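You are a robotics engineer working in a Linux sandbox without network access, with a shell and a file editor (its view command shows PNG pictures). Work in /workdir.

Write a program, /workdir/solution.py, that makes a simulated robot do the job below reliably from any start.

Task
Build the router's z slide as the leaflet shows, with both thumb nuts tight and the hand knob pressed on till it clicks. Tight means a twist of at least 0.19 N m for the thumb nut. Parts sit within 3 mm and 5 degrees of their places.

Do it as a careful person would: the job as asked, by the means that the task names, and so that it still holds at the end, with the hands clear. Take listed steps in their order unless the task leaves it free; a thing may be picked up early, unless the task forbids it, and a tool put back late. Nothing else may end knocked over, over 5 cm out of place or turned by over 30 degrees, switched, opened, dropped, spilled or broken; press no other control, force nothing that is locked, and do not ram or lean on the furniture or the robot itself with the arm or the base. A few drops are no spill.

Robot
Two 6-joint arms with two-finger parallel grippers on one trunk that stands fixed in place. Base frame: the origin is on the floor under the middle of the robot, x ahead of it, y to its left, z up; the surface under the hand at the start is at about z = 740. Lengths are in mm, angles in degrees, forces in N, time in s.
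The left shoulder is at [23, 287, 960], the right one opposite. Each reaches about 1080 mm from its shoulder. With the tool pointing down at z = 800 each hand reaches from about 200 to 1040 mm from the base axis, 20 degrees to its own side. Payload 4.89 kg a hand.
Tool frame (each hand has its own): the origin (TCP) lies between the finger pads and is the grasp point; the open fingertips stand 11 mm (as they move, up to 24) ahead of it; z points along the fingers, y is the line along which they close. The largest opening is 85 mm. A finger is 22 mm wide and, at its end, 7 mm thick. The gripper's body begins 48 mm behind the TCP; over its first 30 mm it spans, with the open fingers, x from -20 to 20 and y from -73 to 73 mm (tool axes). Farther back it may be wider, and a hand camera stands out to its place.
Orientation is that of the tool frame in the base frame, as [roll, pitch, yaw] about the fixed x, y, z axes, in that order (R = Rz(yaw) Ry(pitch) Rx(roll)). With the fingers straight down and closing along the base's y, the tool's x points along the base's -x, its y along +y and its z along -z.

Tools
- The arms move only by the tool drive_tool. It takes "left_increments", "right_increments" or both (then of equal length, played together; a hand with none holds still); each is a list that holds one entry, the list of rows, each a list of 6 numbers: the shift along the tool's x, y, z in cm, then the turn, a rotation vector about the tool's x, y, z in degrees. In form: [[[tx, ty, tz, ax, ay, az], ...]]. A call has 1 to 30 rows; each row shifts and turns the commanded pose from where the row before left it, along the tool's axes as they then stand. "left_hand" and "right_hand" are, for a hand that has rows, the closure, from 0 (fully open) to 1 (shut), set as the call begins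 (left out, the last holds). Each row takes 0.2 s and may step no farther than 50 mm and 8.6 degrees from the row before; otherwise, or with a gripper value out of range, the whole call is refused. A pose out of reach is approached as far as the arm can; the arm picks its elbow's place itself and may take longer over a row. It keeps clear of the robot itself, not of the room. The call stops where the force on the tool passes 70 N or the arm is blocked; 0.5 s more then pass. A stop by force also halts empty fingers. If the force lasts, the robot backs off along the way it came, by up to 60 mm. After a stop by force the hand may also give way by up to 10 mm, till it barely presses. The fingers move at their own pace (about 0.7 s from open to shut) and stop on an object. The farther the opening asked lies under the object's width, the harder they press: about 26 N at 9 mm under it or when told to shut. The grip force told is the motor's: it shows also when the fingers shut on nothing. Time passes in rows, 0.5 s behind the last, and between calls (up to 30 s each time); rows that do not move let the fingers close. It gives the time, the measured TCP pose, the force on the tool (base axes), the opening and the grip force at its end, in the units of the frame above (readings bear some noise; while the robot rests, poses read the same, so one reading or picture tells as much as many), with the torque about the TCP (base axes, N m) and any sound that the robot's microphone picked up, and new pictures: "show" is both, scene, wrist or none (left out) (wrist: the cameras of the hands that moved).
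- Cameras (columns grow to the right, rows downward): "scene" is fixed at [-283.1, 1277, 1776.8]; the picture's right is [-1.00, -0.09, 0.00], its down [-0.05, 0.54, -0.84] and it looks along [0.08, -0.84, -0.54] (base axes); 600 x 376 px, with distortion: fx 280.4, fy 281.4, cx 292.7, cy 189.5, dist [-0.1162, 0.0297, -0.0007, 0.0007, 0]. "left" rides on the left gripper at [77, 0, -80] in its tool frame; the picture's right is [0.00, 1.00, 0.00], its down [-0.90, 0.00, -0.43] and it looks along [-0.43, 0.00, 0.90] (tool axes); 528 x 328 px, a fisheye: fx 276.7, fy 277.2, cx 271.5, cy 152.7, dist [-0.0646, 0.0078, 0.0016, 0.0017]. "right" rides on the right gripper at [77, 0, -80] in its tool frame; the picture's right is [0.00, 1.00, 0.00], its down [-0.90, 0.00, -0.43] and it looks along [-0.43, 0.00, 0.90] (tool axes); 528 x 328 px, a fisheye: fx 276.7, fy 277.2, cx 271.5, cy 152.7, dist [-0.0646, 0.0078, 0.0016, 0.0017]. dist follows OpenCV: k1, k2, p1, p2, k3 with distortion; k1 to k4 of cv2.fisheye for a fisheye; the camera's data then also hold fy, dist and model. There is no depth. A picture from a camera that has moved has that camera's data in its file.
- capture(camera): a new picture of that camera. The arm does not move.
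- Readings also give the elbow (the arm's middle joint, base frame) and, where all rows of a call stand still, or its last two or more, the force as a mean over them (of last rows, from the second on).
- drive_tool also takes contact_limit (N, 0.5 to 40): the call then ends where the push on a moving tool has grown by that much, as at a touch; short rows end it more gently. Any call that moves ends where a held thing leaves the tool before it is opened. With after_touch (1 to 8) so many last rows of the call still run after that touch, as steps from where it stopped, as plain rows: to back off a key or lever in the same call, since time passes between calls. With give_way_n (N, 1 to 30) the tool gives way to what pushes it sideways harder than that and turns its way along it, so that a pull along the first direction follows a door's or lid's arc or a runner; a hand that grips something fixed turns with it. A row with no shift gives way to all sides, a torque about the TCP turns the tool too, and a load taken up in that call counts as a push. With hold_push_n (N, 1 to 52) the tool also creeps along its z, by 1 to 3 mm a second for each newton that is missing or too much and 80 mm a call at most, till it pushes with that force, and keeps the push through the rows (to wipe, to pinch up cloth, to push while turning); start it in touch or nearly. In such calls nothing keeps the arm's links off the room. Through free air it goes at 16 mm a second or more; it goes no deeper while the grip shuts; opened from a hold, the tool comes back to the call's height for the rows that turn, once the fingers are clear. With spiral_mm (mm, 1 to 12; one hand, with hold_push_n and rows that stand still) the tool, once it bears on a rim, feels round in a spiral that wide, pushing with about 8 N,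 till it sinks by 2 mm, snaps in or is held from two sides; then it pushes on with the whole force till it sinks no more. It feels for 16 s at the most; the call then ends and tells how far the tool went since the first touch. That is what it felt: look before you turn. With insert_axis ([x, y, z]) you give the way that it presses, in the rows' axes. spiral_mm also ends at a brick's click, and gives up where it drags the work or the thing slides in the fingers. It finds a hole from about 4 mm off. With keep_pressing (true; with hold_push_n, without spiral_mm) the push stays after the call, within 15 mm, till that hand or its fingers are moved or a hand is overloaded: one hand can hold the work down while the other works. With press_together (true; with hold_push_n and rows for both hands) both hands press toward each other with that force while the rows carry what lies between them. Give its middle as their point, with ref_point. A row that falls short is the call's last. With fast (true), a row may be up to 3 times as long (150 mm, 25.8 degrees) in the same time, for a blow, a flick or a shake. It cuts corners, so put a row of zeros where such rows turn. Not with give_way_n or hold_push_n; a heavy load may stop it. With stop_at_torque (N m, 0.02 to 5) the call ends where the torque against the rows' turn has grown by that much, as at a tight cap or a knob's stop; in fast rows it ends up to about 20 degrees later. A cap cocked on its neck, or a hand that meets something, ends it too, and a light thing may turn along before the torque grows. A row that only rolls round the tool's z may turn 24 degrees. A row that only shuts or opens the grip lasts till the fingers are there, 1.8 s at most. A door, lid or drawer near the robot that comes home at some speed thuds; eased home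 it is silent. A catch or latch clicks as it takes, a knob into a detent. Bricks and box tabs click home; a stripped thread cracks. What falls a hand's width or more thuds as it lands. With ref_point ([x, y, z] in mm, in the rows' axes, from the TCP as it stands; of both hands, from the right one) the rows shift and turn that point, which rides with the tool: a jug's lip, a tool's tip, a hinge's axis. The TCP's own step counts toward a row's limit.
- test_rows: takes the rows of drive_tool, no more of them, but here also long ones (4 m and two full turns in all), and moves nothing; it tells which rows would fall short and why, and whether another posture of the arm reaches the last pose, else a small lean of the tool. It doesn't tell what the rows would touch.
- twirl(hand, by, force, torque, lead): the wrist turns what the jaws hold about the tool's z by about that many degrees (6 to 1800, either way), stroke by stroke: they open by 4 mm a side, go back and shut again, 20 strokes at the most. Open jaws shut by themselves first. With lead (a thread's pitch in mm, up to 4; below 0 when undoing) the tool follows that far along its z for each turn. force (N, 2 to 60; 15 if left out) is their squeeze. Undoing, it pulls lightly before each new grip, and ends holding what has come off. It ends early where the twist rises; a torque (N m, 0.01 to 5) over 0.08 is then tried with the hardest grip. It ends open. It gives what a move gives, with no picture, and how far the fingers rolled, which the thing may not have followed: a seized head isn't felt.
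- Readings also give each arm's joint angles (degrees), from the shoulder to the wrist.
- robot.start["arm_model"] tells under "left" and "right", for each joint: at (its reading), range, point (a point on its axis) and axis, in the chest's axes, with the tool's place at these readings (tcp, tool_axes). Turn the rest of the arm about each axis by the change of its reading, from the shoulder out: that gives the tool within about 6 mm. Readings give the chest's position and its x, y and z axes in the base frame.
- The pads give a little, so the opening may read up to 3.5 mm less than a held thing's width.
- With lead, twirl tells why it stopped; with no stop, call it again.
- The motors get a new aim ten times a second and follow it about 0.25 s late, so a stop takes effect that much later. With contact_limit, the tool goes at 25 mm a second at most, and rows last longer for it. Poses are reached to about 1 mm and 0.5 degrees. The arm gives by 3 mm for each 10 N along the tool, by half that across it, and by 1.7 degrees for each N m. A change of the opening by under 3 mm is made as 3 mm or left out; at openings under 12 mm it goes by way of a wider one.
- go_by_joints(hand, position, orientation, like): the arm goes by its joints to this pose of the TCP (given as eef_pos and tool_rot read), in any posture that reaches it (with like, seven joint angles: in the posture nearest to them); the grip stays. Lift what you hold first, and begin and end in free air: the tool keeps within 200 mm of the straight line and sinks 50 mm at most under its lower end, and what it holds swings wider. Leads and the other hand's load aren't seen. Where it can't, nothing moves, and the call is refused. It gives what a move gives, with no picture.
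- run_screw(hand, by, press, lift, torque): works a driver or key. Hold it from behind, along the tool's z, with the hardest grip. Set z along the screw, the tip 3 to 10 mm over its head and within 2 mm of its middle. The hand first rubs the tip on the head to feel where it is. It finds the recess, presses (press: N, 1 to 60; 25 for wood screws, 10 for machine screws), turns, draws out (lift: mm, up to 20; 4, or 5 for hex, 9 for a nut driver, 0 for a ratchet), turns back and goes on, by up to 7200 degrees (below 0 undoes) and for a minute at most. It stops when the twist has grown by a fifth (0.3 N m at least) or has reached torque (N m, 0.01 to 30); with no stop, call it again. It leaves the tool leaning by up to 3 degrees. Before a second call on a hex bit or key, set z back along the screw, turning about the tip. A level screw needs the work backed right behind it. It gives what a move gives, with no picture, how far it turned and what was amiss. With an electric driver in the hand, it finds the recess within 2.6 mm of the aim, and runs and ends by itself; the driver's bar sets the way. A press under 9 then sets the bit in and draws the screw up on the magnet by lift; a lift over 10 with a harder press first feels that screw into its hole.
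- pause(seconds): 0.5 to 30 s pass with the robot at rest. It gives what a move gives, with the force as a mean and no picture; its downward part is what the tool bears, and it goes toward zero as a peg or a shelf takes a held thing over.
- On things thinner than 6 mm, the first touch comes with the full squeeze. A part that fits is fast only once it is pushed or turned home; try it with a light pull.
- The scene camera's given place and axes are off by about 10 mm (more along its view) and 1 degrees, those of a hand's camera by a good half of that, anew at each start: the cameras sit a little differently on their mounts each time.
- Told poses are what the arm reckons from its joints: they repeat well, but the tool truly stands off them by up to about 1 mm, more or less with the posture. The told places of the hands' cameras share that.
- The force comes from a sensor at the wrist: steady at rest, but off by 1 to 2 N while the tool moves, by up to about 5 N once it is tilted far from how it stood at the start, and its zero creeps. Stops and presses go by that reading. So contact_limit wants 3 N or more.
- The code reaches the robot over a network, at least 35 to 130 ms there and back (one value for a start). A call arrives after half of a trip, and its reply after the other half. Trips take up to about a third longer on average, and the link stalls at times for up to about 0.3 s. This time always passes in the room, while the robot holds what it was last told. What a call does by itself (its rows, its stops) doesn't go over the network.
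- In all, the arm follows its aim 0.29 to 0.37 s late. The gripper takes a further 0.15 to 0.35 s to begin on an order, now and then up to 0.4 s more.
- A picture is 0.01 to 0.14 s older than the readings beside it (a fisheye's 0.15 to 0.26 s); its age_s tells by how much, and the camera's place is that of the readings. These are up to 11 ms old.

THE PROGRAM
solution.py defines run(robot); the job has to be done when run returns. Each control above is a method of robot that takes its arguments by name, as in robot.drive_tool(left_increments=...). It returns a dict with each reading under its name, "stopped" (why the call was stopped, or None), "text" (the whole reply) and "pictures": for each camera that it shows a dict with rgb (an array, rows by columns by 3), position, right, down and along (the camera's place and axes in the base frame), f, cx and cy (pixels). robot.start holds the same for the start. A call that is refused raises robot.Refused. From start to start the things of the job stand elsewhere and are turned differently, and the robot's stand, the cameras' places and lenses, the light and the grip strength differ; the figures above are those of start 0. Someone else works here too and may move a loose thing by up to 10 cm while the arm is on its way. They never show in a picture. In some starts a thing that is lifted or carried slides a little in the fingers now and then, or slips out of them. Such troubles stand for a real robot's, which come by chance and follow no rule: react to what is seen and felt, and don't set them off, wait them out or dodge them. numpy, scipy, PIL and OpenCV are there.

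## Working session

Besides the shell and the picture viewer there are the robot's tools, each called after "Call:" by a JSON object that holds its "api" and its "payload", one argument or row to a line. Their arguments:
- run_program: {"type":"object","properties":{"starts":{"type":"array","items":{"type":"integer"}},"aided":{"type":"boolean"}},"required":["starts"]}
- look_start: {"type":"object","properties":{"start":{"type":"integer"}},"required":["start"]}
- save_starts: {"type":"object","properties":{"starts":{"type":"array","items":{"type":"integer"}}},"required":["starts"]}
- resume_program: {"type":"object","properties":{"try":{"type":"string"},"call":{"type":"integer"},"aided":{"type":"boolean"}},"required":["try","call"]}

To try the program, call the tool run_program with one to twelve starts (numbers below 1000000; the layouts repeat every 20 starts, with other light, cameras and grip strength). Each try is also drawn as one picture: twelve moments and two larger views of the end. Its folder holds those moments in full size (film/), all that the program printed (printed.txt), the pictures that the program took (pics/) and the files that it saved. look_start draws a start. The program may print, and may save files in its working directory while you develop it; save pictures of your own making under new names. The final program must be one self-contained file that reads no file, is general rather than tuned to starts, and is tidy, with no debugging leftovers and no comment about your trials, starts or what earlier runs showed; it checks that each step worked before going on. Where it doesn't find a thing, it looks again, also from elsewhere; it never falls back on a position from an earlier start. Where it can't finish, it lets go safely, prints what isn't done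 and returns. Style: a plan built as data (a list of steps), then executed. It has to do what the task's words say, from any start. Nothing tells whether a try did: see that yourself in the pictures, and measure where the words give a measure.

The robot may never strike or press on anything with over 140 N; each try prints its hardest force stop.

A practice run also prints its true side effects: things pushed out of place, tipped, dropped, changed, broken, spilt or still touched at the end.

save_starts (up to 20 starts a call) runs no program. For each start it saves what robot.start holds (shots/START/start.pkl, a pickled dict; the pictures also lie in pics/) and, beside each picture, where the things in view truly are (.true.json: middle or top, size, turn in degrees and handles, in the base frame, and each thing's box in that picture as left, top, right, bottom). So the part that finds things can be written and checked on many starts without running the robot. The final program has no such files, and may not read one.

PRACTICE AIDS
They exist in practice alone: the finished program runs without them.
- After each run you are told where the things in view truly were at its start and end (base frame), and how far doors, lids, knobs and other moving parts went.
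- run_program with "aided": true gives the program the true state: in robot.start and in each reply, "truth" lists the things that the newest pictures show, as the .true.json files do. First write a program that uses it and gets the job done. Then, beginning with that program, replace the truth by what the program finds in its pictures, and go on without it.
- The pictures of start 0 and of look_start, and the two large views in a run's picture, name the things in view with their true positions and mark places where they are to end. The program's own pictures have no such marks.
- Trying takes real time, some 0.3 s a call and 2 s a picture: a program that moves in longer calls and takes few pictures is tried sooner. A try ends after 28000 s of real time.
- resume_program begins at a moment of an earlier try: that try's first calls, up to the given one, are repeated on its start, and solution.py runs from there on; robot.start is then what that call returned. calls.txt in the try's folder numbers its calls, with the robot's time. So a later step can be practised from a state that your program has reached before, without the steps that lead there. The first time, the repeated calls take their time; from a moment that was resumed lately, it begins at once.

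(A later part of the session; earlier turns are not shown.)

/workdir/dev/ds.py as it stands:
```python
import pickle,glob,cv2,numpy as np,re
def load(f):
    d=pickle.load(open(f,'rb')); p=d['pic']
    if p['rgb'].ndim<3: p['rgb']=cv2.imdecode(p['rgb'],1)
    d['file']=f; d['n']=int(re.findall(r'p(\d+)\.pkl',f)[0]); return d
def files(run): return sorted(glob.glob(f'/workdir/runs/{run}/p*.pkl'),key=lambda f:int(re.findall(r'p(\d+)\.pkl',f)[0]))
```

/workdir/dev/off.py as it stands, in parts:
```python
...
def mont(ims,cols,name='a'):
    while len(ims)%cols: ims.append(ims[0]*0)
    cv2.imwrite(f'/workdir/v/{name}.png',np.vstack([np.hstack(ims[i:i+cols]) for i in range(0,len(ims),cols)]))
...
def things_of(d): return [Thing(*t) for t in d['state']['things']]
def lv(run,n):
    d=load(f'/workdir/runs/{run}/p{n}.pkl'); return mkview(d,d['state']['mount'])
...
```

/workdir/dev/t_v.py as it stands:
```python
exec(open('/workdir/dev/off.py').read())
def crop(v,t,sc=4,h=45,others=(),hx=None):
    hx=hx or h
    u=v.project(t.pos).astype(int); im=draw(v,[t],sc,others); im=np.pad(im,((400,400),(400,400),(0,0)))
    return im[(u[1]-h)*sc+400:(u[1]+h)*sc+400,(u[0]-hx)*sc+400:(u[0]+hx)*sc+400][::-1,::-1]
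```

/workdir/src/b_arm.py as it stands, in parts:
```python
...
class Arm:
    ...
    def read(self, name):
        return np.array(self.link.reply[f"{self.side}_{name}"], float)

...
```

```bash
cd /workdir; ls runs/021_start5 | head -20; grep -v "^$" runs/021_start5/log.txt | awk '$1>=560 && $1<=900' | cut -c1-200 | head -70; cat dev/L.sh; cat sm.sh
```

```text
calls.txt
film
film.png
log.txt
p1000.pkl
p1002.pkl
p1004.pkl
p1006.pkl
p1008.pkl
p1011.pkl
p1014.pkl
p1016.pkl
p1018.pkl
p1020.pkl
p1023.pkl
p1025.pkl
p1027.pkl
p1029.pkl
p1031.pkl
p1033.pkl
560 l drive d=[-0.0,0.1,14.1] n=3 -> t=1219.0 p=[794.2,212.8,916.1] r=[179.9,-0.1,179.8] f=[0.3,0.3,-0.5] w=19.6 g=0.1 
561 l PIC confirm new take
562 l drive d=[0.6,-0.1,8.0] n=2 -> t=1220.2 p=[793.1,212.8,907.6] r=[179.9,-0.1,179.8] f=[-0.6,0.5,0.2] w=19.6 g=0.1 
563 l drive contact_limit=7 d=[-0.1,0.1,33.9] n=10 -> t=1222.9 p=[793.2,212.7,873.6] r=[179.9,-0.1,179.8] f=[-0.1,0.9,0.0] w=19.6 g=0.0 [screw [795,215,816] -90/0] 
564 l drive hand=1.0 d=[0.0,0.0,0.0] n=1 -> t=1224.1 p=[793.2,213.0,873.6] r=[179.8,-0.1,-179.7] f=[-0.1,1.0,-0.1] w=7.9 g=42.7 [screw [795,214,816] -90/1] 
565 l drive d=[0.0,0.0,-40.7] n=4 -> t=1225.7 p=[793.3,213.4,914.4] r=[179.9,-0.2,-179.7] f=[0.0,0.3,-1.4] w=7.9 g=43.0 [screw [795,214,839] -100/0] 
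566 l drive d=[49.8,-215.1,-48.0] n=27 -> t=1231.8 p=[744.6,-1.7,962.7] r=[180.0,-0.1,179.9] f=[0.3,-0.1,-1.6] w=7.9 g=42.2 [screw [750,-1,888] -104/4] 
567 r drive hand=0.0 d=[-379.3,136.4,154.8] n=21 -> t=1236.7 p=[703.6,-107.6,999.0] r=[-179.9,38.4,-109.7] f=[0.2,-0.4,0.7] w=85.1 g=0.1 
568 r PIC look_at check_held new
569 l PIC check_held new put_in
570 r drive d=[381.5,-111.3,-169.1] n=21 -> t=1241.8 p=[419.7,-469.2,1019.2] r=[-180.0,0.1,-179.7] f=[0.3,0.1,-0.1] w=85.1 g=0.2 
571 l drive d=[-0.5,1.2,1.8] n=2 -> t=1246.2 p=[744.8,-0.6,960.8] r=[-179.7,-3.4,179.9] f=[-0.5,0.2,-1.0] w=7.9 g=42.7 [screw [746,-1,886] -104/0] 
572 l drive contact_limit=6.0 d=[-2.4,-0.0,41.3] n=29 -> t=1252.7 p=[744.8,-0.2,918.5] r=[-179.7,-3.6,179.9] f=[-0.8,0.0,-0.5] w=7.9 g=42.9 [screw [745,0,843] -103/0] 
573 l drive contact_limit=6.0 d=[-1.6,0.0,26.6] n=19 -> t=1254.9 p=[744.7,-0.4,912.6] r=[-179.7,-3.3,179.9] f=[-0.3,0.4,0.4] w=7.9 g=43.0 [screw [745,0,837] -103/0] stopped in row 8 (left hand): TOUCH
574 l drive hold_push_n=10 spiral_mm=5 insert_axis=[-0.06168785008643661,-0.0,0.9980954909985884] d=[0.0,0.0,0.0] n=1 -> t=1272.1 p=[749.8,-1.9,911.6] r=[179.6,-3.2,-179.9] f=[-0.3,3.3,6.2] w=7.9 g=42
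575 l drive contact_limit=6.0 d=[-1.0,-0.0,18.7] n=14 -> t=1273.4 p=[749.7,-2.0,911.7] r=[179.8,-3.2,-179.9] f=[-1.1,2.6,1.0] w=7.9 g=42.0 [screw [748,-1,838] -96/3] stopped in row 4 (left hand): TOUC
576 l drive hold_push_n=10 spiral_mm=5 insert_axis=[-0.05582421304940513,-0.0,0.9984406127744477] d=[0.0,0.0,0.0] n=1 -> t=1290.7 p=[753.7,-3.2,910.4] r=[179.6,-3.3,-179.8] f=[-1.9,6.9,7.3] w=7.9 g=43
577 l drive contact_limit=6.0 d=[-1.0,-0.0,17.5] n=13 -> t=1292.1 p=[753.7,-3.0,910.4] r=[179.7,-3.3,-179.8] f=[-1.1,5.3,1.2] w=7.9 g=43.0 [screw [750,-2,838] -92/5] stopped in row 4 (left hand): TOUC
578 l drive hold_push_n=10 spiral_mm=5 insert_axis=[-0.057566818720608086,-0.0,0.9983416556381831] d=[0.0,0.0,0.0] n=1 -> t=1309.1 p=[753.7,4.5,909.1] r=[-178.4,-3.6,180.0] f=[-4.0,-4.5,6.9] w=7.9 g=4
579 l drive hand=0.82 d=[0.0,0.0,0.0] n=1 -> t=1310.8 p=[754.0,4.6,909.1] r=[-178.3,-3.5,-180.0] f=[0.1,0.2,-0.7] w=14.7 g=0.1 [screw [747,1,837] -79/1] 
580 l drive d=[2.5,-0.4,-38.9] n=4 -> t=1312.3 p=[755.2,7.3,944.9] r=[179.3,-3.4,-179.9] f=[-0.8,-0.2,-0.5] w=14.7 g=0.1 
581 l drive hand=1.0 d=[8.6,-6.4,0.5] n=2 -> t=1313.9 p=[746.6,0.5,944.2] r=[179.3,-3.4,-179.9] f=[-0.1,0.4,-0.2] w=0.0 g=35.1 
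582 l drive hand=1.0 d=[0.0,0.0,0.0] n=1 -> t=1314.8 p=[746.6,0.5,944.1] r=[179.3,-3.4,-179.9] f=[-0.1,0.4,-0.2] w=0.0 g=34.6 
583 l drive contact_limit=6 d=[-0.6,-1.2,21.8] n=25 -> t=1319.9 p=[747.3,-0.9,929.5] r=[179.3,-3.4,-179.9] f=[-0.5,0.0,0.9] w=0.0 g=34.3 stopped in row 23 (left hand): TOUCH
584 l drive d=[0.6,0.0,-10.0] n=2 -> t=1320.9 p=[746.2,-0.0,939.2] r=[179.3,-3.4,-179.9] f=[-0.7,0.3,-0.3] w=0.0 g=34.5 
585 l drive d=[0.3,0.0,-4.8] n=2 -> t=1322.0 p=[746.3,0.2,944.3] r=[179.3,-3.4,-179.9] f=[0.2,0.1,-0.1] w=0.0 g=35.2 
586 l drive hand=0.0 d=[45.3,-8.0,9.1] n=8 -> t=1324.5 p=[705.5,-14.4,929.8] r=[179.7,19.5,-160.5] f=[1.7,0.4,-0.9] w=84.7 g=0.1 
587 l drive d=[1.0,-0.4,0.8] n=2 -> t=1325.5 p=[704.4,-15.4,928.1] r=[179.7,19.5,-160.0] f=[1.1,1.1,-1.4] w=84.7 g=0.1 
588 l PIC look_at over_seat new
589 l drive hand=0.0 d=[76.6,69.9,-18.4] n=6 -> t=1327.6 p=[599.5,3.0,928.8] r=[179.7,2.9,-130.1] f=[0.1,0.3,-1.2] w=84.7 g=0.2 
590 l drive d=[2.9,-0.1,59.9] n=6 -> t=1329.5 p=[599.9,2.8,868.4] r=[179.7,2.9,-130.2] f=[0.4,0.4,-0.3] w=84.7 g=0.0 
591 l PIC look_at examine new
592 l drive d=[0.2,0.0,-1.3] n=2 -> t=1330.7 p=[599.7,2.7,869.6] r=[180.0,2.5,-130.2] f=[0.2,0.5,-0.1] w=84.7 g=0.1 
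593 l drive hand=0.0 d=[-37.5,1.2,-4.3] n=12 -> t=1333.7 p=[633.6,22.0,870.4] r=[180.0,-17.3,-179.9] f=[-0.9,0.1,0.8] w=84.7 g=0.0 
594 l PIC look_at examine new
595 l drive hand=0.0 d=[37.2,3.9,5.5] n=12 -> t=1336.9 p=[599.3,40.4,870.2] r=[179.9,2.6,130.1] f=[0.2,0.4,0.1] w=84.7 g=0.0 
596 l drive d=[0.0,-0.1,1.2] n=2 -> t=1338.0 p=[599.4,40.2,869.0] r=[179.9,2.5,130.1] f=[-0.2,0.5,0.0] w=84.7 g=0.0 
597 l PIC look_at examine new
598 l drive hand=0.0 d=[28.2,-35.7,-5.8] n=12 -> t=1343.8 p=[556.2,21.5,869.3] r=[179.9,19.5,179.9] f=[1.5,1.0,-1.1] w=84.7 g=0.1 
599 l drive d=[4.3,-0.1,11.9] n=3 -> t=1345.1 p=[556.0,21.3,856.1] r=[179.9,19.5,179.9] f=[0.9,0.6,-0.8] w=84.7 g=0.1 
600 l PIC look_at examine new
601 l drive d=[-8.1,-0.1,-23.2] n=3 -> t=1346.5 p=[556.4,21.3,880.8] r=[179.9,19.5,179.9] f=[1.6,0.8,-1.1] w=84.7 g=0.0 
602 l drive hand=0.0 d=[-117.1,0.0,-15.4] n=13 -> t=1349.7 p=[679.5,20.4,882.9] r=[-180.0,-37.5,179.8] f=[-2.1,-0.1,0.8] w=84.7 g=0.1 [screw [746,1,837] -79/1] 
603 l drive d=[-1.2,0.1,1.6] n=2 -> t=1350.8 p=[679.6,20.4,880.5] r=[179.9,-37.6,179.8] f=[-1.9,0.3,1.2] w=84.7 g=0.0 [screw [746,1,837] -79/1] 
604 l PIC look_at examine new
605 l drive hand=0.39 d=[85.9,-1.5,4.8] n=16 -> t=1358.5 p=[587.2,21.8,880.8] r=[-180.0,36.0,177.6] f=[2.2,1.8,-2.3] w=51.9 g=0.0 
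606 l drive d=[43.7,-0.1,60.1] n=8 -> t=1360.7 p=[588.0,21.6,806.6] r=[-180.0,36.0,177.6] f=[1.5,2.2,-1.9] w=51.9 g=0.1 [bridge [622,21,747] 177/0] 
607 l PIC confirm new take
608 l drive d=[4.7,0.0,6.5] n=2 -> t=1361.9 p=[587.6,21.8,798.2] r=[-180.0,36.0,177.6] f=[2.3,2.5,-2.1] w=51.9 g=0.0 [bridge [622,21,747] 177/0] 
609 l drive contact_limit=7 d=[19.4,-0.1,26.6] n=10 -> t=1364.5 p=[587.8,21.6,765.1] r=[-180.0,36.0,177.6] f=[2.5,1.4,-1.7] w=51.9 g=0.0 [bridge [622,21,747] 177/0] 
610 l drive hand=1.0 d=[0.0,0.0,0.0] n=1 -> t=1366.6 p=[587.7,21.6,765.2] r=[-179.9,36.0,177.3] f=[1.5,1.9,-2.5] w=40.0 g=42.8 [bridge [622,20,747] 178/0] 
611 l drive d=[-20.8,0.0,-28.6] n=4 -> t=1368.1 p=[587.8,21.5,800.3] r=[-179.9,35.8,177.3] f=[2.4,1.1,-4.8] w=40.0 g=42.6 [bridge [622,20,782] 178/0] 
612 l drive d=[-4.5,28.6,-61.2] n=20 -> t=1372.8 p=[582.4,49.8,866.9] r=[179.8,-54.0,180.0] f=[-2.6,0.4,-0.9] w=40.0 g=42.7 [bridge [564,50,832] -88/90] 
613 l drive contact_limit=4 d=[-20.9,0.0,15.3] n=19 -> t=1376.3 p=[583.2,49.6,848.7] r=[179.9,-54.0,180.0] f=[-3.9,0.9,1.5] w=40.0 g=42.9 [bridge [565,50,814] -86/90] stopped in row 15 (left hand): TO
614 l drive hand=0.45 d=[0.0,0.0,0.0] n=1 -> t=1377.6 p=[583.3,49.6,848.7] r=[179.9,-54.0,180.0] f=[-3.7,1.0,1.5] w=46.9 g=0.0 [bridge [565,51,814] 180/90] 
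615 l drive d=[24.3,0.0,-17.6] n=3 -> t=1378.9 p=[583.1,49.5,878.6] r=[179.8,-54.0,180.0] f=[-3.1,0.3,0.8] w=46.9 g=0.2 [bridge [565,51,814] 180/90] 
616 l drive d=[41.5,0.0,-30.2] n=5 -> t=1380.6 p=[583.6,49.6,930.2] r=[179.9,-54.0,179.9] f=[-3.1,0.5,1.2] w=46.9 g=0.0 
617 l drive hand=0.0 d=[31.4,-4.4,9.4] n=17 -> t=1384.6 p=[550.6,30.3,936.8] r=[-180.0,2.4,-130.3] f=[0.3,0.3,0.0] w=85.1 g=0.0 
618 l PIC look_at examine new
619 l drive hand=0.0 d=[-37.0,1.3,-5.3] n=12 -> t=1387.8 p=[584.1,49.1,937.5] r=[179.7,-17.8,-179.8] f=[-0.5,0.0,0.4] w=85.1 g=0.0 
620 l PIC look_at examine new
621 l drive hand=0.0 d=[36.8,4.2,6.4] n=12 -> t=1391.0 p=[550.1,68.2,936.3] r=[-179.9,2.6,130.1] f=[0.9,0.7,-0.5] w=85.1 g=0.2 
622 l PIC look_at examine new
623 l drive hand=0.0 d=[28.6,-35.5,0.7] n=12 -> t=1398.4 p=[506.5,50.5,930.1] r=[-179.9,19.4,-179.9] f=[1.4,1.2,-0.8] w=85.1 g=0.0 
624 l drive d=[2.1,-0.2,5.6] n=2 -> t=1399.5 p=[506.4,49.3,923.7] r=[-179.9,19.3,-180.0] f=[0.8,1.0,-0.6] w=85.1 g=0.0 
625 l PIC look_at examine new
626 l drive hand=0.0 d=[-112.6,0.1,-13.2] n=13 -> t=1402.8 p=[624.5,49.6,924.2] r=[180.0,-37.7,179.8] f=[-3.2,-0.3,1.3] w=85.1 g=0.0 
627 l PIC look_at examine new
628 l drive d=[3.6,0.0,-4.6] n=2 -> t=1407.4 p=[624.1,49.6,929.4] r=[180.0,-37.7,179.9] f=[-2.6,0.1,0.5] w=85.1 g=0.1 
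629 l drive hand=0.0 d=[10.5,185.9,-11.1] n=10 -> t=1410.1 p=[582.8,232.1,947.0] r=[179.9,-20.3,-155.1] f=[-1.2,0.0,0.6] w=85.1 g=0.1 
L () 
{ 
    r=$1;
    shift;
    for n in "$@";
    do
        grep "^$n " runs/020_start$r/log.txt;
    done | sed 's/insert_axis=[^]]*]//; s/; the commanded pose.*//; s/approached as far as the arm can//' | cut -c1-${W:-215}
}
#!/bin/bash
# summary of the logs of a run number
for d in /workdir/runs/$1*; do echo "== $(basename $d) $(grep -o ' t=[0-9]*' $d/log.txt | tail -1) calls $(grep -c '^[0-9]' $d/log.txt)"; awk '/^[0-9]/{n=$1; next} /^STEP/{s=$2 " " $3 " " $4; next} !/^  ok|WORK True calls [23] /{print n, (s?"["s"]":""), $0; s=""}' $d/log.txt | tr -s ' ' | cut -c1-${2:-150} | head -${3:-22}; done
```

```bash
cd /workdir; cat dev/off.py; cat dev/t_ex.py; cat dev/logger.py
```

```text
import sys,time; sys.path.insert(0,'/workdir/dev')
from ds import *
src=''.join(open(f'/workdir/src/{n}.py').read() for n in ('a_data','b_arm','c_1view','c_2find'))
exec(compile(src,'src','exec'))
np.set_printoptions(suppress=True, precision=2, linewidth=200)
NAMES = {'ball bearing': 'bearing', 'guide rod': 'rod', 'rubber buffer': 'buffer', 'carriage': 'carriage', 'flanged bush': 'bush', 'lead screw': 'screw', 'top bridge': 'bridge', 'thumb nut': 'nut', 'spacer': 'spacer', 'hand knob': 'knob'}
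def mkview(d,mount=None,side=None):
    class R: start=d['read'] if 'read' in d else d
    a=Arm(Link(R),side or d['side'])
    if mount is not None: a.mount=mount
    v=View(d['pic'] if 'pic' in d else d['pictures'][side],a); v.d=d; return v
PAL=np.zeros((256,3),np.uint8)
for b,c in ((1,(150,110,80)),(2,(120,180,220)),(4,(0,140,255)),(8,(0,0,255)),(16,(0,200,0)),(32,(255,0,0)),(64,(30,30,30)),(128,(230,230,230))): PAL[b]=c
def draw(v,things,sc=2,others=()):
    im=cv2.resize(v.rgb.astype(np.uint8)[...,::-1],None,fx=sc,fy=sc,interpolation=cv2.INTER_CUBIC)
    for t in things:
        P,_=visible_edges(t,v,others)
        for u in v.project(t.at(P)): cv2.circle(im,tuple(np.round(((u+.5)*sc-.5)*16).astype(int)),14,(255,0,255),-1,cv2.LINE_AA,4)
    return im
def mont(ims,cols,name='a'):
    while len(ims)%cols: ims.append(ims[0]*0)
    cv2.imwrite(f'/workdir/v/{name}.png',np.vstack([np.hstack(ims[i:i+cols]) for i in range(0,len(ims),cols)]))
RUNS=['013_start2']+[f'014_start{s}' for s in (0,3,4,5,6,7,8,9)]
def survey_views(run):
    M=pickle.load(open('/workdir/dev/mounts.pkl','rb'))
    D=[load(f) for f in files(run)[:14]]; D=[d for d in D if d['by'][1]=='get_bearings']
    V=[mkview(d,M[run,d['side']][0]) for d in D]
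    base=Thing('base',(M[run,'left'][1]+M[run,'right'][1])/2,M[run,'left'][2])
    T={(t['name'],tuple(t['centre'])):t for d in D for t in d['truth']}
    return V,base,list(T.values()),D[0]['state']['base'][0]
def fixtures_of(V,base):
    known=[base]
    for k in ('board','rack','leaflet'):
        m=Map(V,known,base.pos[:2],(320,420),3)
        sc,t=m.best([resting(k,y) for y in (range(-90,90,4) if k!='leaflet' else range(-40,41,3))],square(base.pos,[280,300]))
        if k!='leaflet': t,q=fit_edges(t,V,[5,5,.01,.01,.01,4],known,reaches=(6,4,3,2))
        known.append(t)
    return known
def nearest(T,t):
    L=[x for x in T if NAMES.get(x['name'])==t.kind]
    if not L: return None,np.full(3,999.)
    x=min(L,key=lambda x:np.linalg.norm(x['centre']-t.pos)); return x,t.pos-x['centre']
def pairs(run):
    M=pickle.load(open('/workdir/dev/mounts.pkl','rb')); D=[load(f) for f in files(run)]
    for a,b in zip(D,D[1:]):
        if a['by'][0]=='find' and b['by'][0]=='take':
            yield [mkview(d,M[run,d['side']][0]) for d in (a,b)],a,b
def things_of(d): return [Thing(*t) for t in d['state']['things']]
def lv(run,n):
    d=load(f'/workdir/runs/{run}/p{n}.pkl'); return mkview(d,d['state']['mount'])
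def held_pics(runs):
    for run in runs:
        for f in files(run):
            d=pickle.load(open(f,'rb'))
            if 'check_held' in d['by']: yield run,lv(run,int(re.findall(r'p(\d+)\.pkl',f)[0]))
def held_sets(runs):
    """(run, n, own view, beside views, held, others, truth)"""
    for run in runs:
        prev=None
        for f in files(run):
            d=pickle.load(open(f,'rb')); n=int(re.findall(r'p(\d+)\.pkl',f)[0])
            if 'check_held' not in d['by']: prev=None; continue
            v=lv(run,n)
            if 'look_at' in d['by']: prev=v; continue
            A=d['state']['arms']; beside=[]
            if prev:
                prev.eye=prev.eye+A[d['side']]['base']-A[prev.d['side']]['base']; beside=[prev]
            yield run,n,v,beside,Thing(*d['state']['held']),v.arm.fingers+things_of(d),(d['truth'] or [])+((prev and prev.d['truth']) or [])
            prev=None
# t_ex.py RUN... : replays the examine calls of runs; prints those that are poor or wrong
exec(open('/workdir/dev/t_v.py').read())
def exams(run):
    pics=[]
    for line in open(f'/workdir/runs/{run}/log.txt'):
        m=re.match(r'(\d+) . PIC (.*)',line)
        if m: pics=pics+[int(m[1])] if 'examine' in m[2] else []
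        m=re.search(r'EXAM (\S+) (\w+) \[(.*?)\] T(\d+)',line)
        if m and pics:
            yield pics,m[2],np.array(m[3].split(),float),int(m[4]),float(m[1]); pics=[]
def replay(run,pics,kind,pos,tilt):
    V=[lv(run,n) for n in pics]; T=things_of(V[0].d)
    L=[t for t in T if t.kind==kind and not t.fitted and np.linalg.norm(t.pos-pos)<25]
    if L: lead=L[0]
    elif kind in SHAFTS and tilt<20: lead=Thing(kind,pos,np.eye(3))
    else: lead=resting(kind,0,90*(kind in SHAFTS)); lead.pos+=np.r_[pos[:2],TABLE]
    class B:
        arms=[V[0].arm]
        def things(s,but=None): return [t for t in T if t is not but]
    e=Eyes(B()); it=iter(V); e.look_at=lambda *a,**k:list(islice(it,1))
    return e.examine(lead),V,[t for v in V for t in v.d['truth'] or []]
if __name__=='__main__':
    import os
    K=os.environ.get('K','').split(); n=bad=0; t0=time.time()
    for run in sys.argv[1:]:
        for pics,kind,pos,tilt,old in exams(run):
            if K and kind not in K: continue
            (m,t),V,TR=replay(run,pics,kind,pos,tilt); x,e=nearest(TR,t); n+=1
            dt=abs(t.tilt-x['tilt']) if x else 0
            if kind in SYMMETRIC and x: dt=min(dt,abs(180-t.tilt-x['tilt']))
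            wrong=np.abs(e[:2]).max()>3 or abs(e[2])>2 or dt>6
            if np.linalg.norm(e)>30 and m<.2: continue
            if wrong or m<.4: bad+=1; print(run[2:].replace('_start','/'),pics[-1],kind,f'{old:.2f}->{m:.2f}',t.pos.round(),f'T{t.tilt:.0f}/{x and x["tilt"]}',e.round(1),'WRONG'*int(wrong))
    print(n,'exams',bad,'listed',round((time.time()-t0)/n,1),'s each')


class _Log:
    def __init__(s, robot):
        s._r = robot; s.start = robot.start; s.Refused = robot.Refused; s._f = open('log.txt', 'w'); s._n = 0; s._truth = None
    def __getattr__(s, name):
        def call(**kw):
            import pickle, sys
            r = getattr(s._r, name)(**kw); s._n += 1; s._truth = r.get('truth') or s._truth
            side = 'left' if 'left_increments' in kw or kw.get('hand') == 'left' or kw.get('camera') == 'left' else 'right'
            a = {k: v for k, v in kw.items() if not k.endswith('increments') and k not in ('hand', 'camera') and v is not None}
            if side + '_increments' in kw:
                rows = np.array(kw[side + '_increments'][0]); a['d'] = (rows[:, :3].sum(0) * 10).round(1).tolist(); a['n'] = len(rows)
            x = [x for x in r['text'].split('\n') if not x.startswith(('left_', 'right_', 'chest', 'clock')) and 'joints allow' not in x]
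            x = ' '.join(x).replace("the force on the tool changed by as much as was asked; the commanded pose now lies on the row's line, as far along as the tool got", 'TOUCH')
            g = lambda k: r.get(side + '_' + k)
            aa = ' '.join(f"{k.replace(side + '_', '')}={round(v, 2) if isinstance(v, float) else v}" for k, v in a.items())
            stack = []; f = sys._getframe(1)
            while f: stack.append(f.f_code.co_name); f = f.f_back
            stack = [n for n in stack if not n.startswith('<')]
            for c, p in r.get('pictures', {}).items():
                job = globals().get('_job'); arm = job and job.bench.arms[c == 'right']
                st = job and dict(held=arm.held and (arm.held.kind, arm.held.pos, arm.held.rot), mount=arm.mount, base=arm.base and (arm.base.pos, arm.base.rot), things=[(t.kind, t.pos, t.rot, t.fitted) for t in job.bench.things()], step=globals().get('_step'), arms={a.side: dict(pos=a.pos, rot=a.rot, opening=a.opening, held=a.held and (a.held.kind, a.held.pos, a.held.rot), base=a.base and a.base.pos) for a in job.bench.arms})
                p = dict(p, rgb=cv2.imencode('.png', p['rgb'])[1])
                pickle.dump(dict(pic=p, side=c, truth=r.get('truth'), state=st, by=stack[1:9], read={k: v for k, v in (arm.link.reply if arm else r).items() if k not in ('pictures', 'text', 'truth', 'arm_model')}), open(f'p{s._n}.pkl', 'wb'))
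            tr = ''
            if r.get('truth') and g('eef_pos'):
                t = min(r['truth'], key=lambda t: np.linalg.norm(np.array(t['centre']) - g('eef_pos') + [0, 0, 24]))
                if np.linalg.norm(np.array(t['centre']) - g('eef_pos')) < 90: tr = f" [{t['name'].split()[-1]} {[int(v) for v in t['centre']]} {t.get('yaw', 0):.0f}/{t.get('tilt')}]"
            if name == 'capture': s._f.write(f"{s._n} {side[0]} PIC {' '.join(stack[1:4])}\n")
            else: s._f.write(f"{s._n} {side[0]} {name[:5]} {aa} -> t={r.get('clock')} p={g('eef_pos')} r={g('tool_rot')} f={g('wrist_force')} w={g('grip_width')} g={g('grasp_force')}{tr} {x}\n".replace(', ', ','))
            s._f.flush()
            return r
        return call


def _spy(log):
    names = {'ball bearing': 'bearing', 'guide rod': 'rod', 'rubber buffer': 'buffer', 'flanged bush': 'bush', 'lead screw': 'screw', 'top bridge': 'bridge', 'thumb nut': 'nut', 'hand knob': 'knob'}
    def err(t):
        if t is None: return 'None'
        L = [x for x in log._truth or [] if names.get(x['name'], x['name']) == t.kind]
        s = f"{t.kind} {t.pos.round(1)} T{t.tilt:.0f}"
        if not L: return s
        x = min(L, key=lambda x: np.linalg.norm(x['centre'] - t.pos))
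        return s + f"/{x['tilt']} err {(t.pos - x['centre']).round(1)}"
    def wrap(cls, name, after, before=None):
        old = getattr(cls, name)
        def new(*a, **k):
            b = before(*a, **k) if before else None
            r = old(*a, **k); m = after(r, b, *a, **k)
            if m: print('  ' + m)
            return r
        setattr(cls, name, new)
    oldfit = fit_edges; last = {}
    def fit(*a, **k):
        last['q'] = r = oldfit(*a, **k); return r
    globals()['fit_edges'] = fit
    oldbest = best_of
    def best(*a):
        last['m'] = r = oldbest(*a); return r
    globals()['best_of'] = best
    def step(s, st): globals()['_step'] = tuple(st); print('STEP', st.name)
    wrap(Job, 'do', lambda *a: '', step)
    wrap(Eyes, 'calibrate', lambda r, b, s, arm: f"ok CAL {arm.side} {arm.mount.round(1)} base {arm.base.pos.round(1)} q {last['q'][1]:.2f}")
    wrap(Eyes, 'sort_out', lambda r, b, s, v: f"ok SURVEY {len(s.bench.parts)} parts: " + ' '.join(f"{p.kind}{p.pos.round().astype(int).tolist()}T{p.tilt:.0f}".replace(' ', '') for p in s.bench.parts if not p.fitted) + ' doubt ' + ' '.join(p.kind for p in s.doubtful) + (f"\n  MISSING {15 - len(s.bench.parts)}" if len(s.bench.parts) != 15 else ''))
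    wrap(Eyes, 'examine', lambda r, b, s, lead: f"{'ok ' if r.merit > .45 else ''}EXAM {r.merit:.2f} {err(r.thing)}")
    wrap(Eyes, 'confirm', lambda r, b, s, arm, part: f"ok CONF q {last['q'][1]:.2f} shift {(part.pos - b).round(1)} {err(part)}", lambda s, arm, part: part.pos.copy())
    wrap(Eyes, 'check_held', lambda r, b, s, arm: f"{'ok ' if np.linalg.norm(arm.held.pos - b) < 1.6 else ''}HELD {(arm.held.pos - b).round(1)} m {last['m'].merit:.2f} {err(arm.held.carried_by(arm.pos, arm.rot))}", lambda s, arm: arm.held.pos.copy())
    wrap(Eyes, 'over_seat', lambda r, b, s, st: f"{'ok ' if r else ''}SEAT {last['m'].merit:.2f} dz {last['m'].thing and round(last['m'].thing.pos[2] - TABLE - st.seat, 1)} {err(r)}", lambda *a: last.update(m=Sighting(0, None)))
    wrap(Chooser, 'best', lambda m, b, s: f"{'ok ' if m.final else ''}MOVE {m.arm.side} pick {m.grasp.pose.round().astype(int)} a {m.grasp.aside} w {m.grasp.width} place {m.place.round().astype(int)} cost {m.cost:.0f}" if m else 'NO MOVE')
    wrap(Job, 'shove', lambda r, b, s, part: f"SHOVE {part.kind} calls {log._n - b}", lambda s, part: log._n)
    wrap(Job, 'press', lambda r, b, s, arm, part, f: f"{'ok ' if abs(r) < 1.8 else ''}PRESS {part.kind} {r:.1f}")
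    oldw = Job.work_in
    def work(arm, lowest, enough):
        n = log._n; r = oldw(arm, lowest, enough); n = log._n - n
        print(f"  {'ok ' if n < 2 else ''}WORK {r} calls {n} left {arm.pose[2] - enough:.1f}"); return r
    Job.work_in = staticmethod(work)


def run(robot):
    import builtins, traceback
    log = _Log(robot); old = builtins.print
    def both(*a, **k):
        old(*a, file=log._f); log._f.flush()
    globals()['print'] = both
    np.set_printoptions(suppress=True, precision=1, linewidth=200)
    try:
        _spy(log)
        globals()['_job'] = Job(log); globals().get('_main', Job.run)(_job)
    except Exception:
        both(traceback.format_exc()); old(traceback.format_exc()[-150:])
    finally:
        log._f.close()
```

View /workdir/runs/021_start5/film.png

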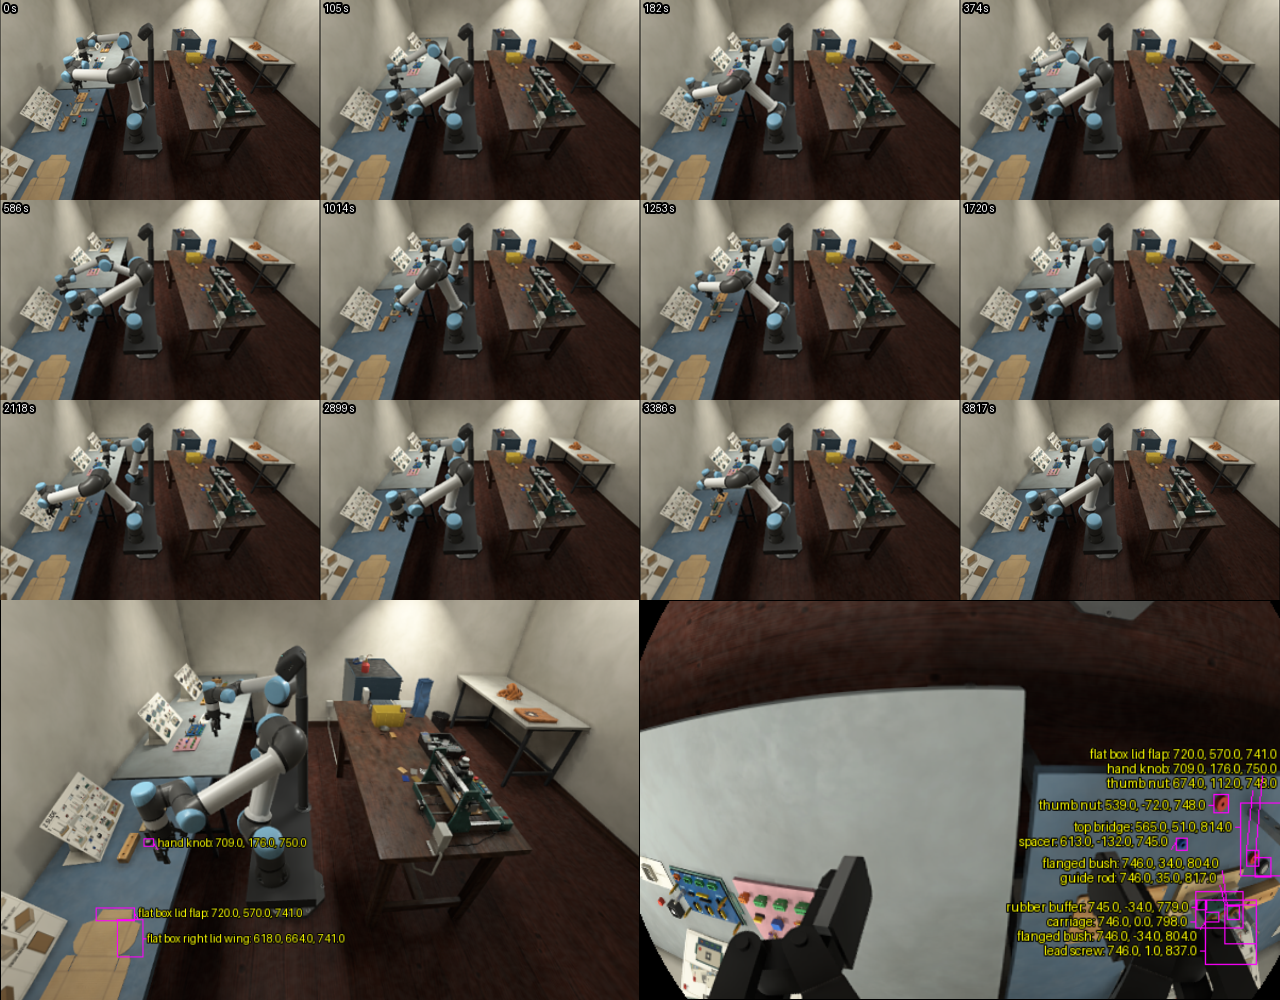

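```bash
cd /workdir/dev; cat t_v.py; grep -n "EXAM.*bridge" ../runs/021_start5/log.txt | head -4;  grep -n "SURVEY" ../runs/021_start5/log.txt | head -4 | cut -c1-420; cat > /tmp/a.py <<'E'
exec(open('/workdir/dev/t_ex.py').read().split("if __name__")[0])
run='021_start5'
ims=[]
for pics in ([591,594,597,600,604],[618,620,622,625,627]):
    V=[lv(run,n) for n in pics]
    b=[t for t in things_of(V[0].d) if t.kind=='bridge'][0]
    print(b.pos,b.tilt)
    for v in V[:3]+V[3:]:
        ims.append(cv2.resize(v.rgb.astype(np.uint8)[...,::-1],None,fx=.8,fy=.8,interpolation=cv2.INTER_AREA))
mont(ims,3)
E
python3 /tmp/a.py
```

```text
exec(open('/workdir/dev/off.py').read())
def crop(v,t,sc=4,h=45,others=(),hx=None):
    hx=hx or h
    u=v.project(t.pos).astype(int); im=draw(v,[t],sc,others); im=np.pad(im,((400,400),(400,400),(0,0)))
    return im[(u[1]-h)*sc+400:(u[1]+h)*sc+400,(u[0]-hx)*sc+400:(u[0]+hx)*sc+400][::-1,::-1]
708:  ok EXAM 0.75 bridge [620.6  19.6 747. ] T180/0 err [-1.4 -1.4  0. ]
734:  EXAM 0.27 bridge [563.7  49.2 815.2] T90/90 err [-1.3 -1.8  1.2]
782:  EXAM 0.01 bridge [1022.1  379.8  814. ] T90/90 err [457.1 328.8   0. ]
816:  EXAM 0.18 bridge [1025.3 -397.9  760. ] T90/90 err [ 460.3 -448.9  -54. ]
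46:  ok SURVEY 15 parts: screw[794,213,816]T0 rod[795,268,809]T0 rod[794,159,809]T0 carriage[596,192,754]T0 bridge[615,21,747]T0 knob[708,175,750]T0 bush[837,-77,758]T0 bush[630,-166,750]T83 nut[673,110,748]T0 nut[537,-74,748]T0 bearing[730,-161,759]T0 bearing[778,-192,751]T0 spacer[612,-134,745]T0 buffer[884,-76,745]T0 buffer[706,-345,745]T0 doubt knob knob bush bush nut nut buffer buffer
350:  ok SURVEY 15 parts: screw[793,213,816]T0 bridge[615,21,747]T0 knob[708,175,750]T0 bush[632,-165,750]T83 nut[673,110,748]T0 nut[539,-73,748]T0 bearing[778,-192,751]T0 spacer[613,-133,745]T0 bush[852,-73,750]T83 doubt bush
473:  ok SURVEY 15 parts: screw[794,213,816]T0 bridge[615,21,747]T0 knob[708,175,750]T0 bush[612,259,759]T0 nut[537,-74,748]T0 nut[673,110,748]T0 bearing[778,-192,752]T0 spacer[613,-133,745]T0 bush[550,151,758]T0 doubt bush bush
573:  ok SURVEY 15 parts: screw[794,213,816]T0 bridge[615,21,747]T0 knob[708,175,750]T0 nut[673,110,748]T0 nut[539,-73,748]T0 bearing[778,-192,752]T0 spacer[613,-133,745]T0 bush[557,81,750]T83 doubt bush bush
[614.92  20.83 747.17] 1.4787793334710982e-06
[565.13  49.66 815.26] 89.99995539370876
```

View /workdir/v/a.png

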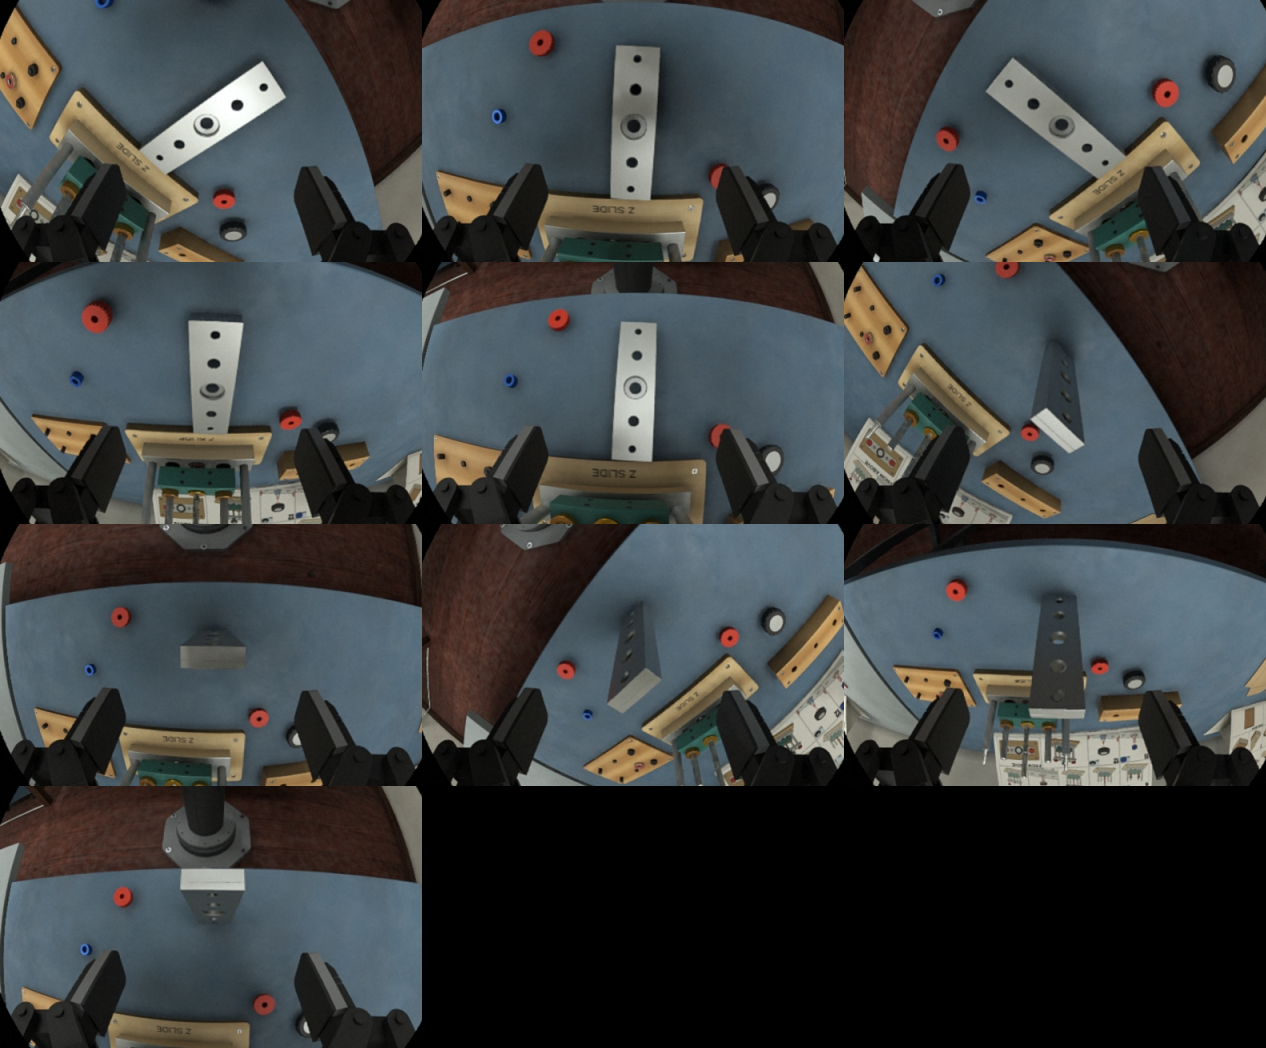

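```bash
cd /workdir; cat > dev/L.sh <<'E'
# L RUN_startN from to
L () { awk -v a=$2 -v b=${3:-$2} '/^[0-9]/{n=$1} n>=a && n<=b' /workdir/runs/$1/log.txt | sed 's/insert_axis=[^]]*]//; s/; the commanded pose.*//; s/approached as far as the arm can//; s/ drive//; s/contact_limit/cl/; s/stopped in row/row/; s/ n=[0-9]* ->//; s/\.[0-9]\([],]\)/\1/g' | cut -c1-${W:-185}; }
E
source dev/L.sh; L 021_start8 183 189; L 021_start8 261 266; L 021_start0 194 199; L 021_start1 188 193
```

```text
183 r hand=0.62 d=[4,3,-0] t=431.5 p=[621,-174,810] r=[-180,0,-149] f=[-0,-0,-0] w=31.8 g=0.1 [buffer [623,-175,745] 159/0] 
184 r d=[-0,-0,6] t=432.6 p=[621,-174,804] r=[-180,0,-149] f=[-0,0,0] w=31.8 g=0.1 [buffer [623,-175,745] 159/0] 
185 r PIC confirm new take
  ok CONF q 0.75 shift [-0.  -0.1 -0. ] buffer [ 621.4 -174.1  745. ] T0/0 err [-1.6  0.9 -0. ]
186 r d=[0,-0,8] t=433.9 p=[621,-173,795] r=[-180,0,-149] f=[-0,0,0] w=31.8 g=0.1 [buffer [623,-175,745] 159/0] 
187 r cl=7 d=[-0,-0,29] t=436.4 p=[621,-173,766] r=[-180,0,-149] f=[-0,-0,0] w=31.8 g=0.0 [buffer [623,-175,745] 159/0] 
188 r hand=0.81 d=[0,0,0] t=437.8 p=[621,-173,766] r=[-179,-0,-149] f=[-0,0,0] w=17.0 g=14.7 [buffer [623,-174,746] 161/2] 
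first buffer: the jaws do not hold the buffer
189 r hand=0.68 d=[0,0,0] t=439.1 p=[621,-173,766] r=[-179,-0,-149] f=[-0,0,0] w=27.4 g=0.1 [buffer [623,-174,745] 162/0] 
261 r d=[0,-0,5] t=597.5 p=[621,-172,803] r=[179,0,-127] f=[0,0,0] w=31.4 g=0.1 [buffer [623,-174,745] 162/0] 
262 r PIC confirm new take
  ok CONF q 0.80 shift [-0.6 -0.6 -0. ] buffer [ 621.  -173.5  745. ] T0/0 err [-2.   0.5 -0. ]
263 r d=[0,0,7] t=598.8 p=[620,-173,795] r=[-179,-0,-127] f=[0,-0,0] w=31.4 g=0.0 [buffer [623,-174,745] 162/0] 
264 r cl=7 d=[-0,-0,29] t=601.3 p=[620,-173,765] r=[-179,-0,-127] f=[-0,0,0] w=31.4 g=0.1 [buffer [623,-174,745] 162/0] 
265 r hand=0.81 d=[0,0,0] t=602.5 p=[620,-173,765] r=[-179,-0,-127] f=[-0,0,-0] w=15.5 g=25.1 [buffer [622,-174,745] 159/1] 
second buffer: the jaws do not hold the buffer
266 r hand=0.68 d=[0,0,0] t=603.8 p=[620,-173,765] r=[-179,-0,-127] f=[-0,0,0] w=27.4 g=0.1 [buffer [622,-174,745] 159/0] 
194 r d=[0,0,6] t=438.0 p=[793,-263,811] r=[179,0,-165] f=[-0,-0,-0] w=32.5 g=0.1 [buffer [792,-262,753] 91/0] 
195 r PIC confirm new take
  ok CONF q 0.60 shift [-0.  -0.1 -0. ] buffer [ 792.7 -263.7  753. ] T0/0 err [ 0.7 -1.7  0. ]
196 r d=[0,-0,8] t=439.2 p=[791,-263,803] r=[179,0,-165] f=[-0,-0,-0] w=32.5 g=0.0 [buffer [821,-264,753] 75/0] 
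197 r cl=7 d=[-0,-0,29] t=441.7 p=[793,-263,774] r=[179,0,-165] f=[-0,-0,-0] w=32.5 g=0.1 [buffer [821,-264,753] 75/0] 
198 r hand=0.81 d=[0,0,0] t=443.1 p=[793,-263,774] r=[179,0,-164] f=[-0,-0,-0] w=16.4 g=0.0 [buffer [821,-264,753] 75/0] 
second buffer: the jaws do not hold the buffer
199 r hand=0.68 d=[0,0,0] t=444.4 p=[793,-263,774] r=[179,0,-164] f=[-0,-0,-0] w=27.6 g=0.0 [buffer [821,-264,753] 75/0] 
188 r PIC confirm new take
  ok CONF q 0.79 shift [ 0.4 -0.1 -0. ] buffer [ 442.8 -274.2  745. ] T0/0 err [ 0.8  0.8 -0. ]
189 r d=[-0,-0,8] t=415.2 p=[441,-274,796] r=[-179,-0,-180] f=[0,0,0] w=31.6 g=0.0 [buffer [442,-275,745] -133/0] 
190 r cl=7 d=[-0,0,29] t=417.7 p=[443,-274,766] r=[-179,0,-180] f=[0,0,0] w=31.6 g=0.1 [buffer [442,-275,745] -133/0] 
191 r hand=0.81 d=[0,0,0] t=420.0 p=[443,-274,766] r=[179,0,180] f=[0,0,0] w=19.9 g=0.0 [buffer [442,-275,745] -134/0] 
192 r d=[0,0,-14] t=420.9 p=[442,-274,777] r=[179,0,180] f=[0,0,-0] w=17.6 g=4.8 [buffer [442,-275,757] -134/0] row 1 (right hand): the held thing left the tool
first buffer: row 1 (right hand): the held thing left the tool
193 r d=[0,0,-3] t=422.1 p=[442,-274,781] r=[179,0,180] f=[0,0,-0] w=17.6 g=4.9 [buffer [442,-275,760] -134/0] 
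```

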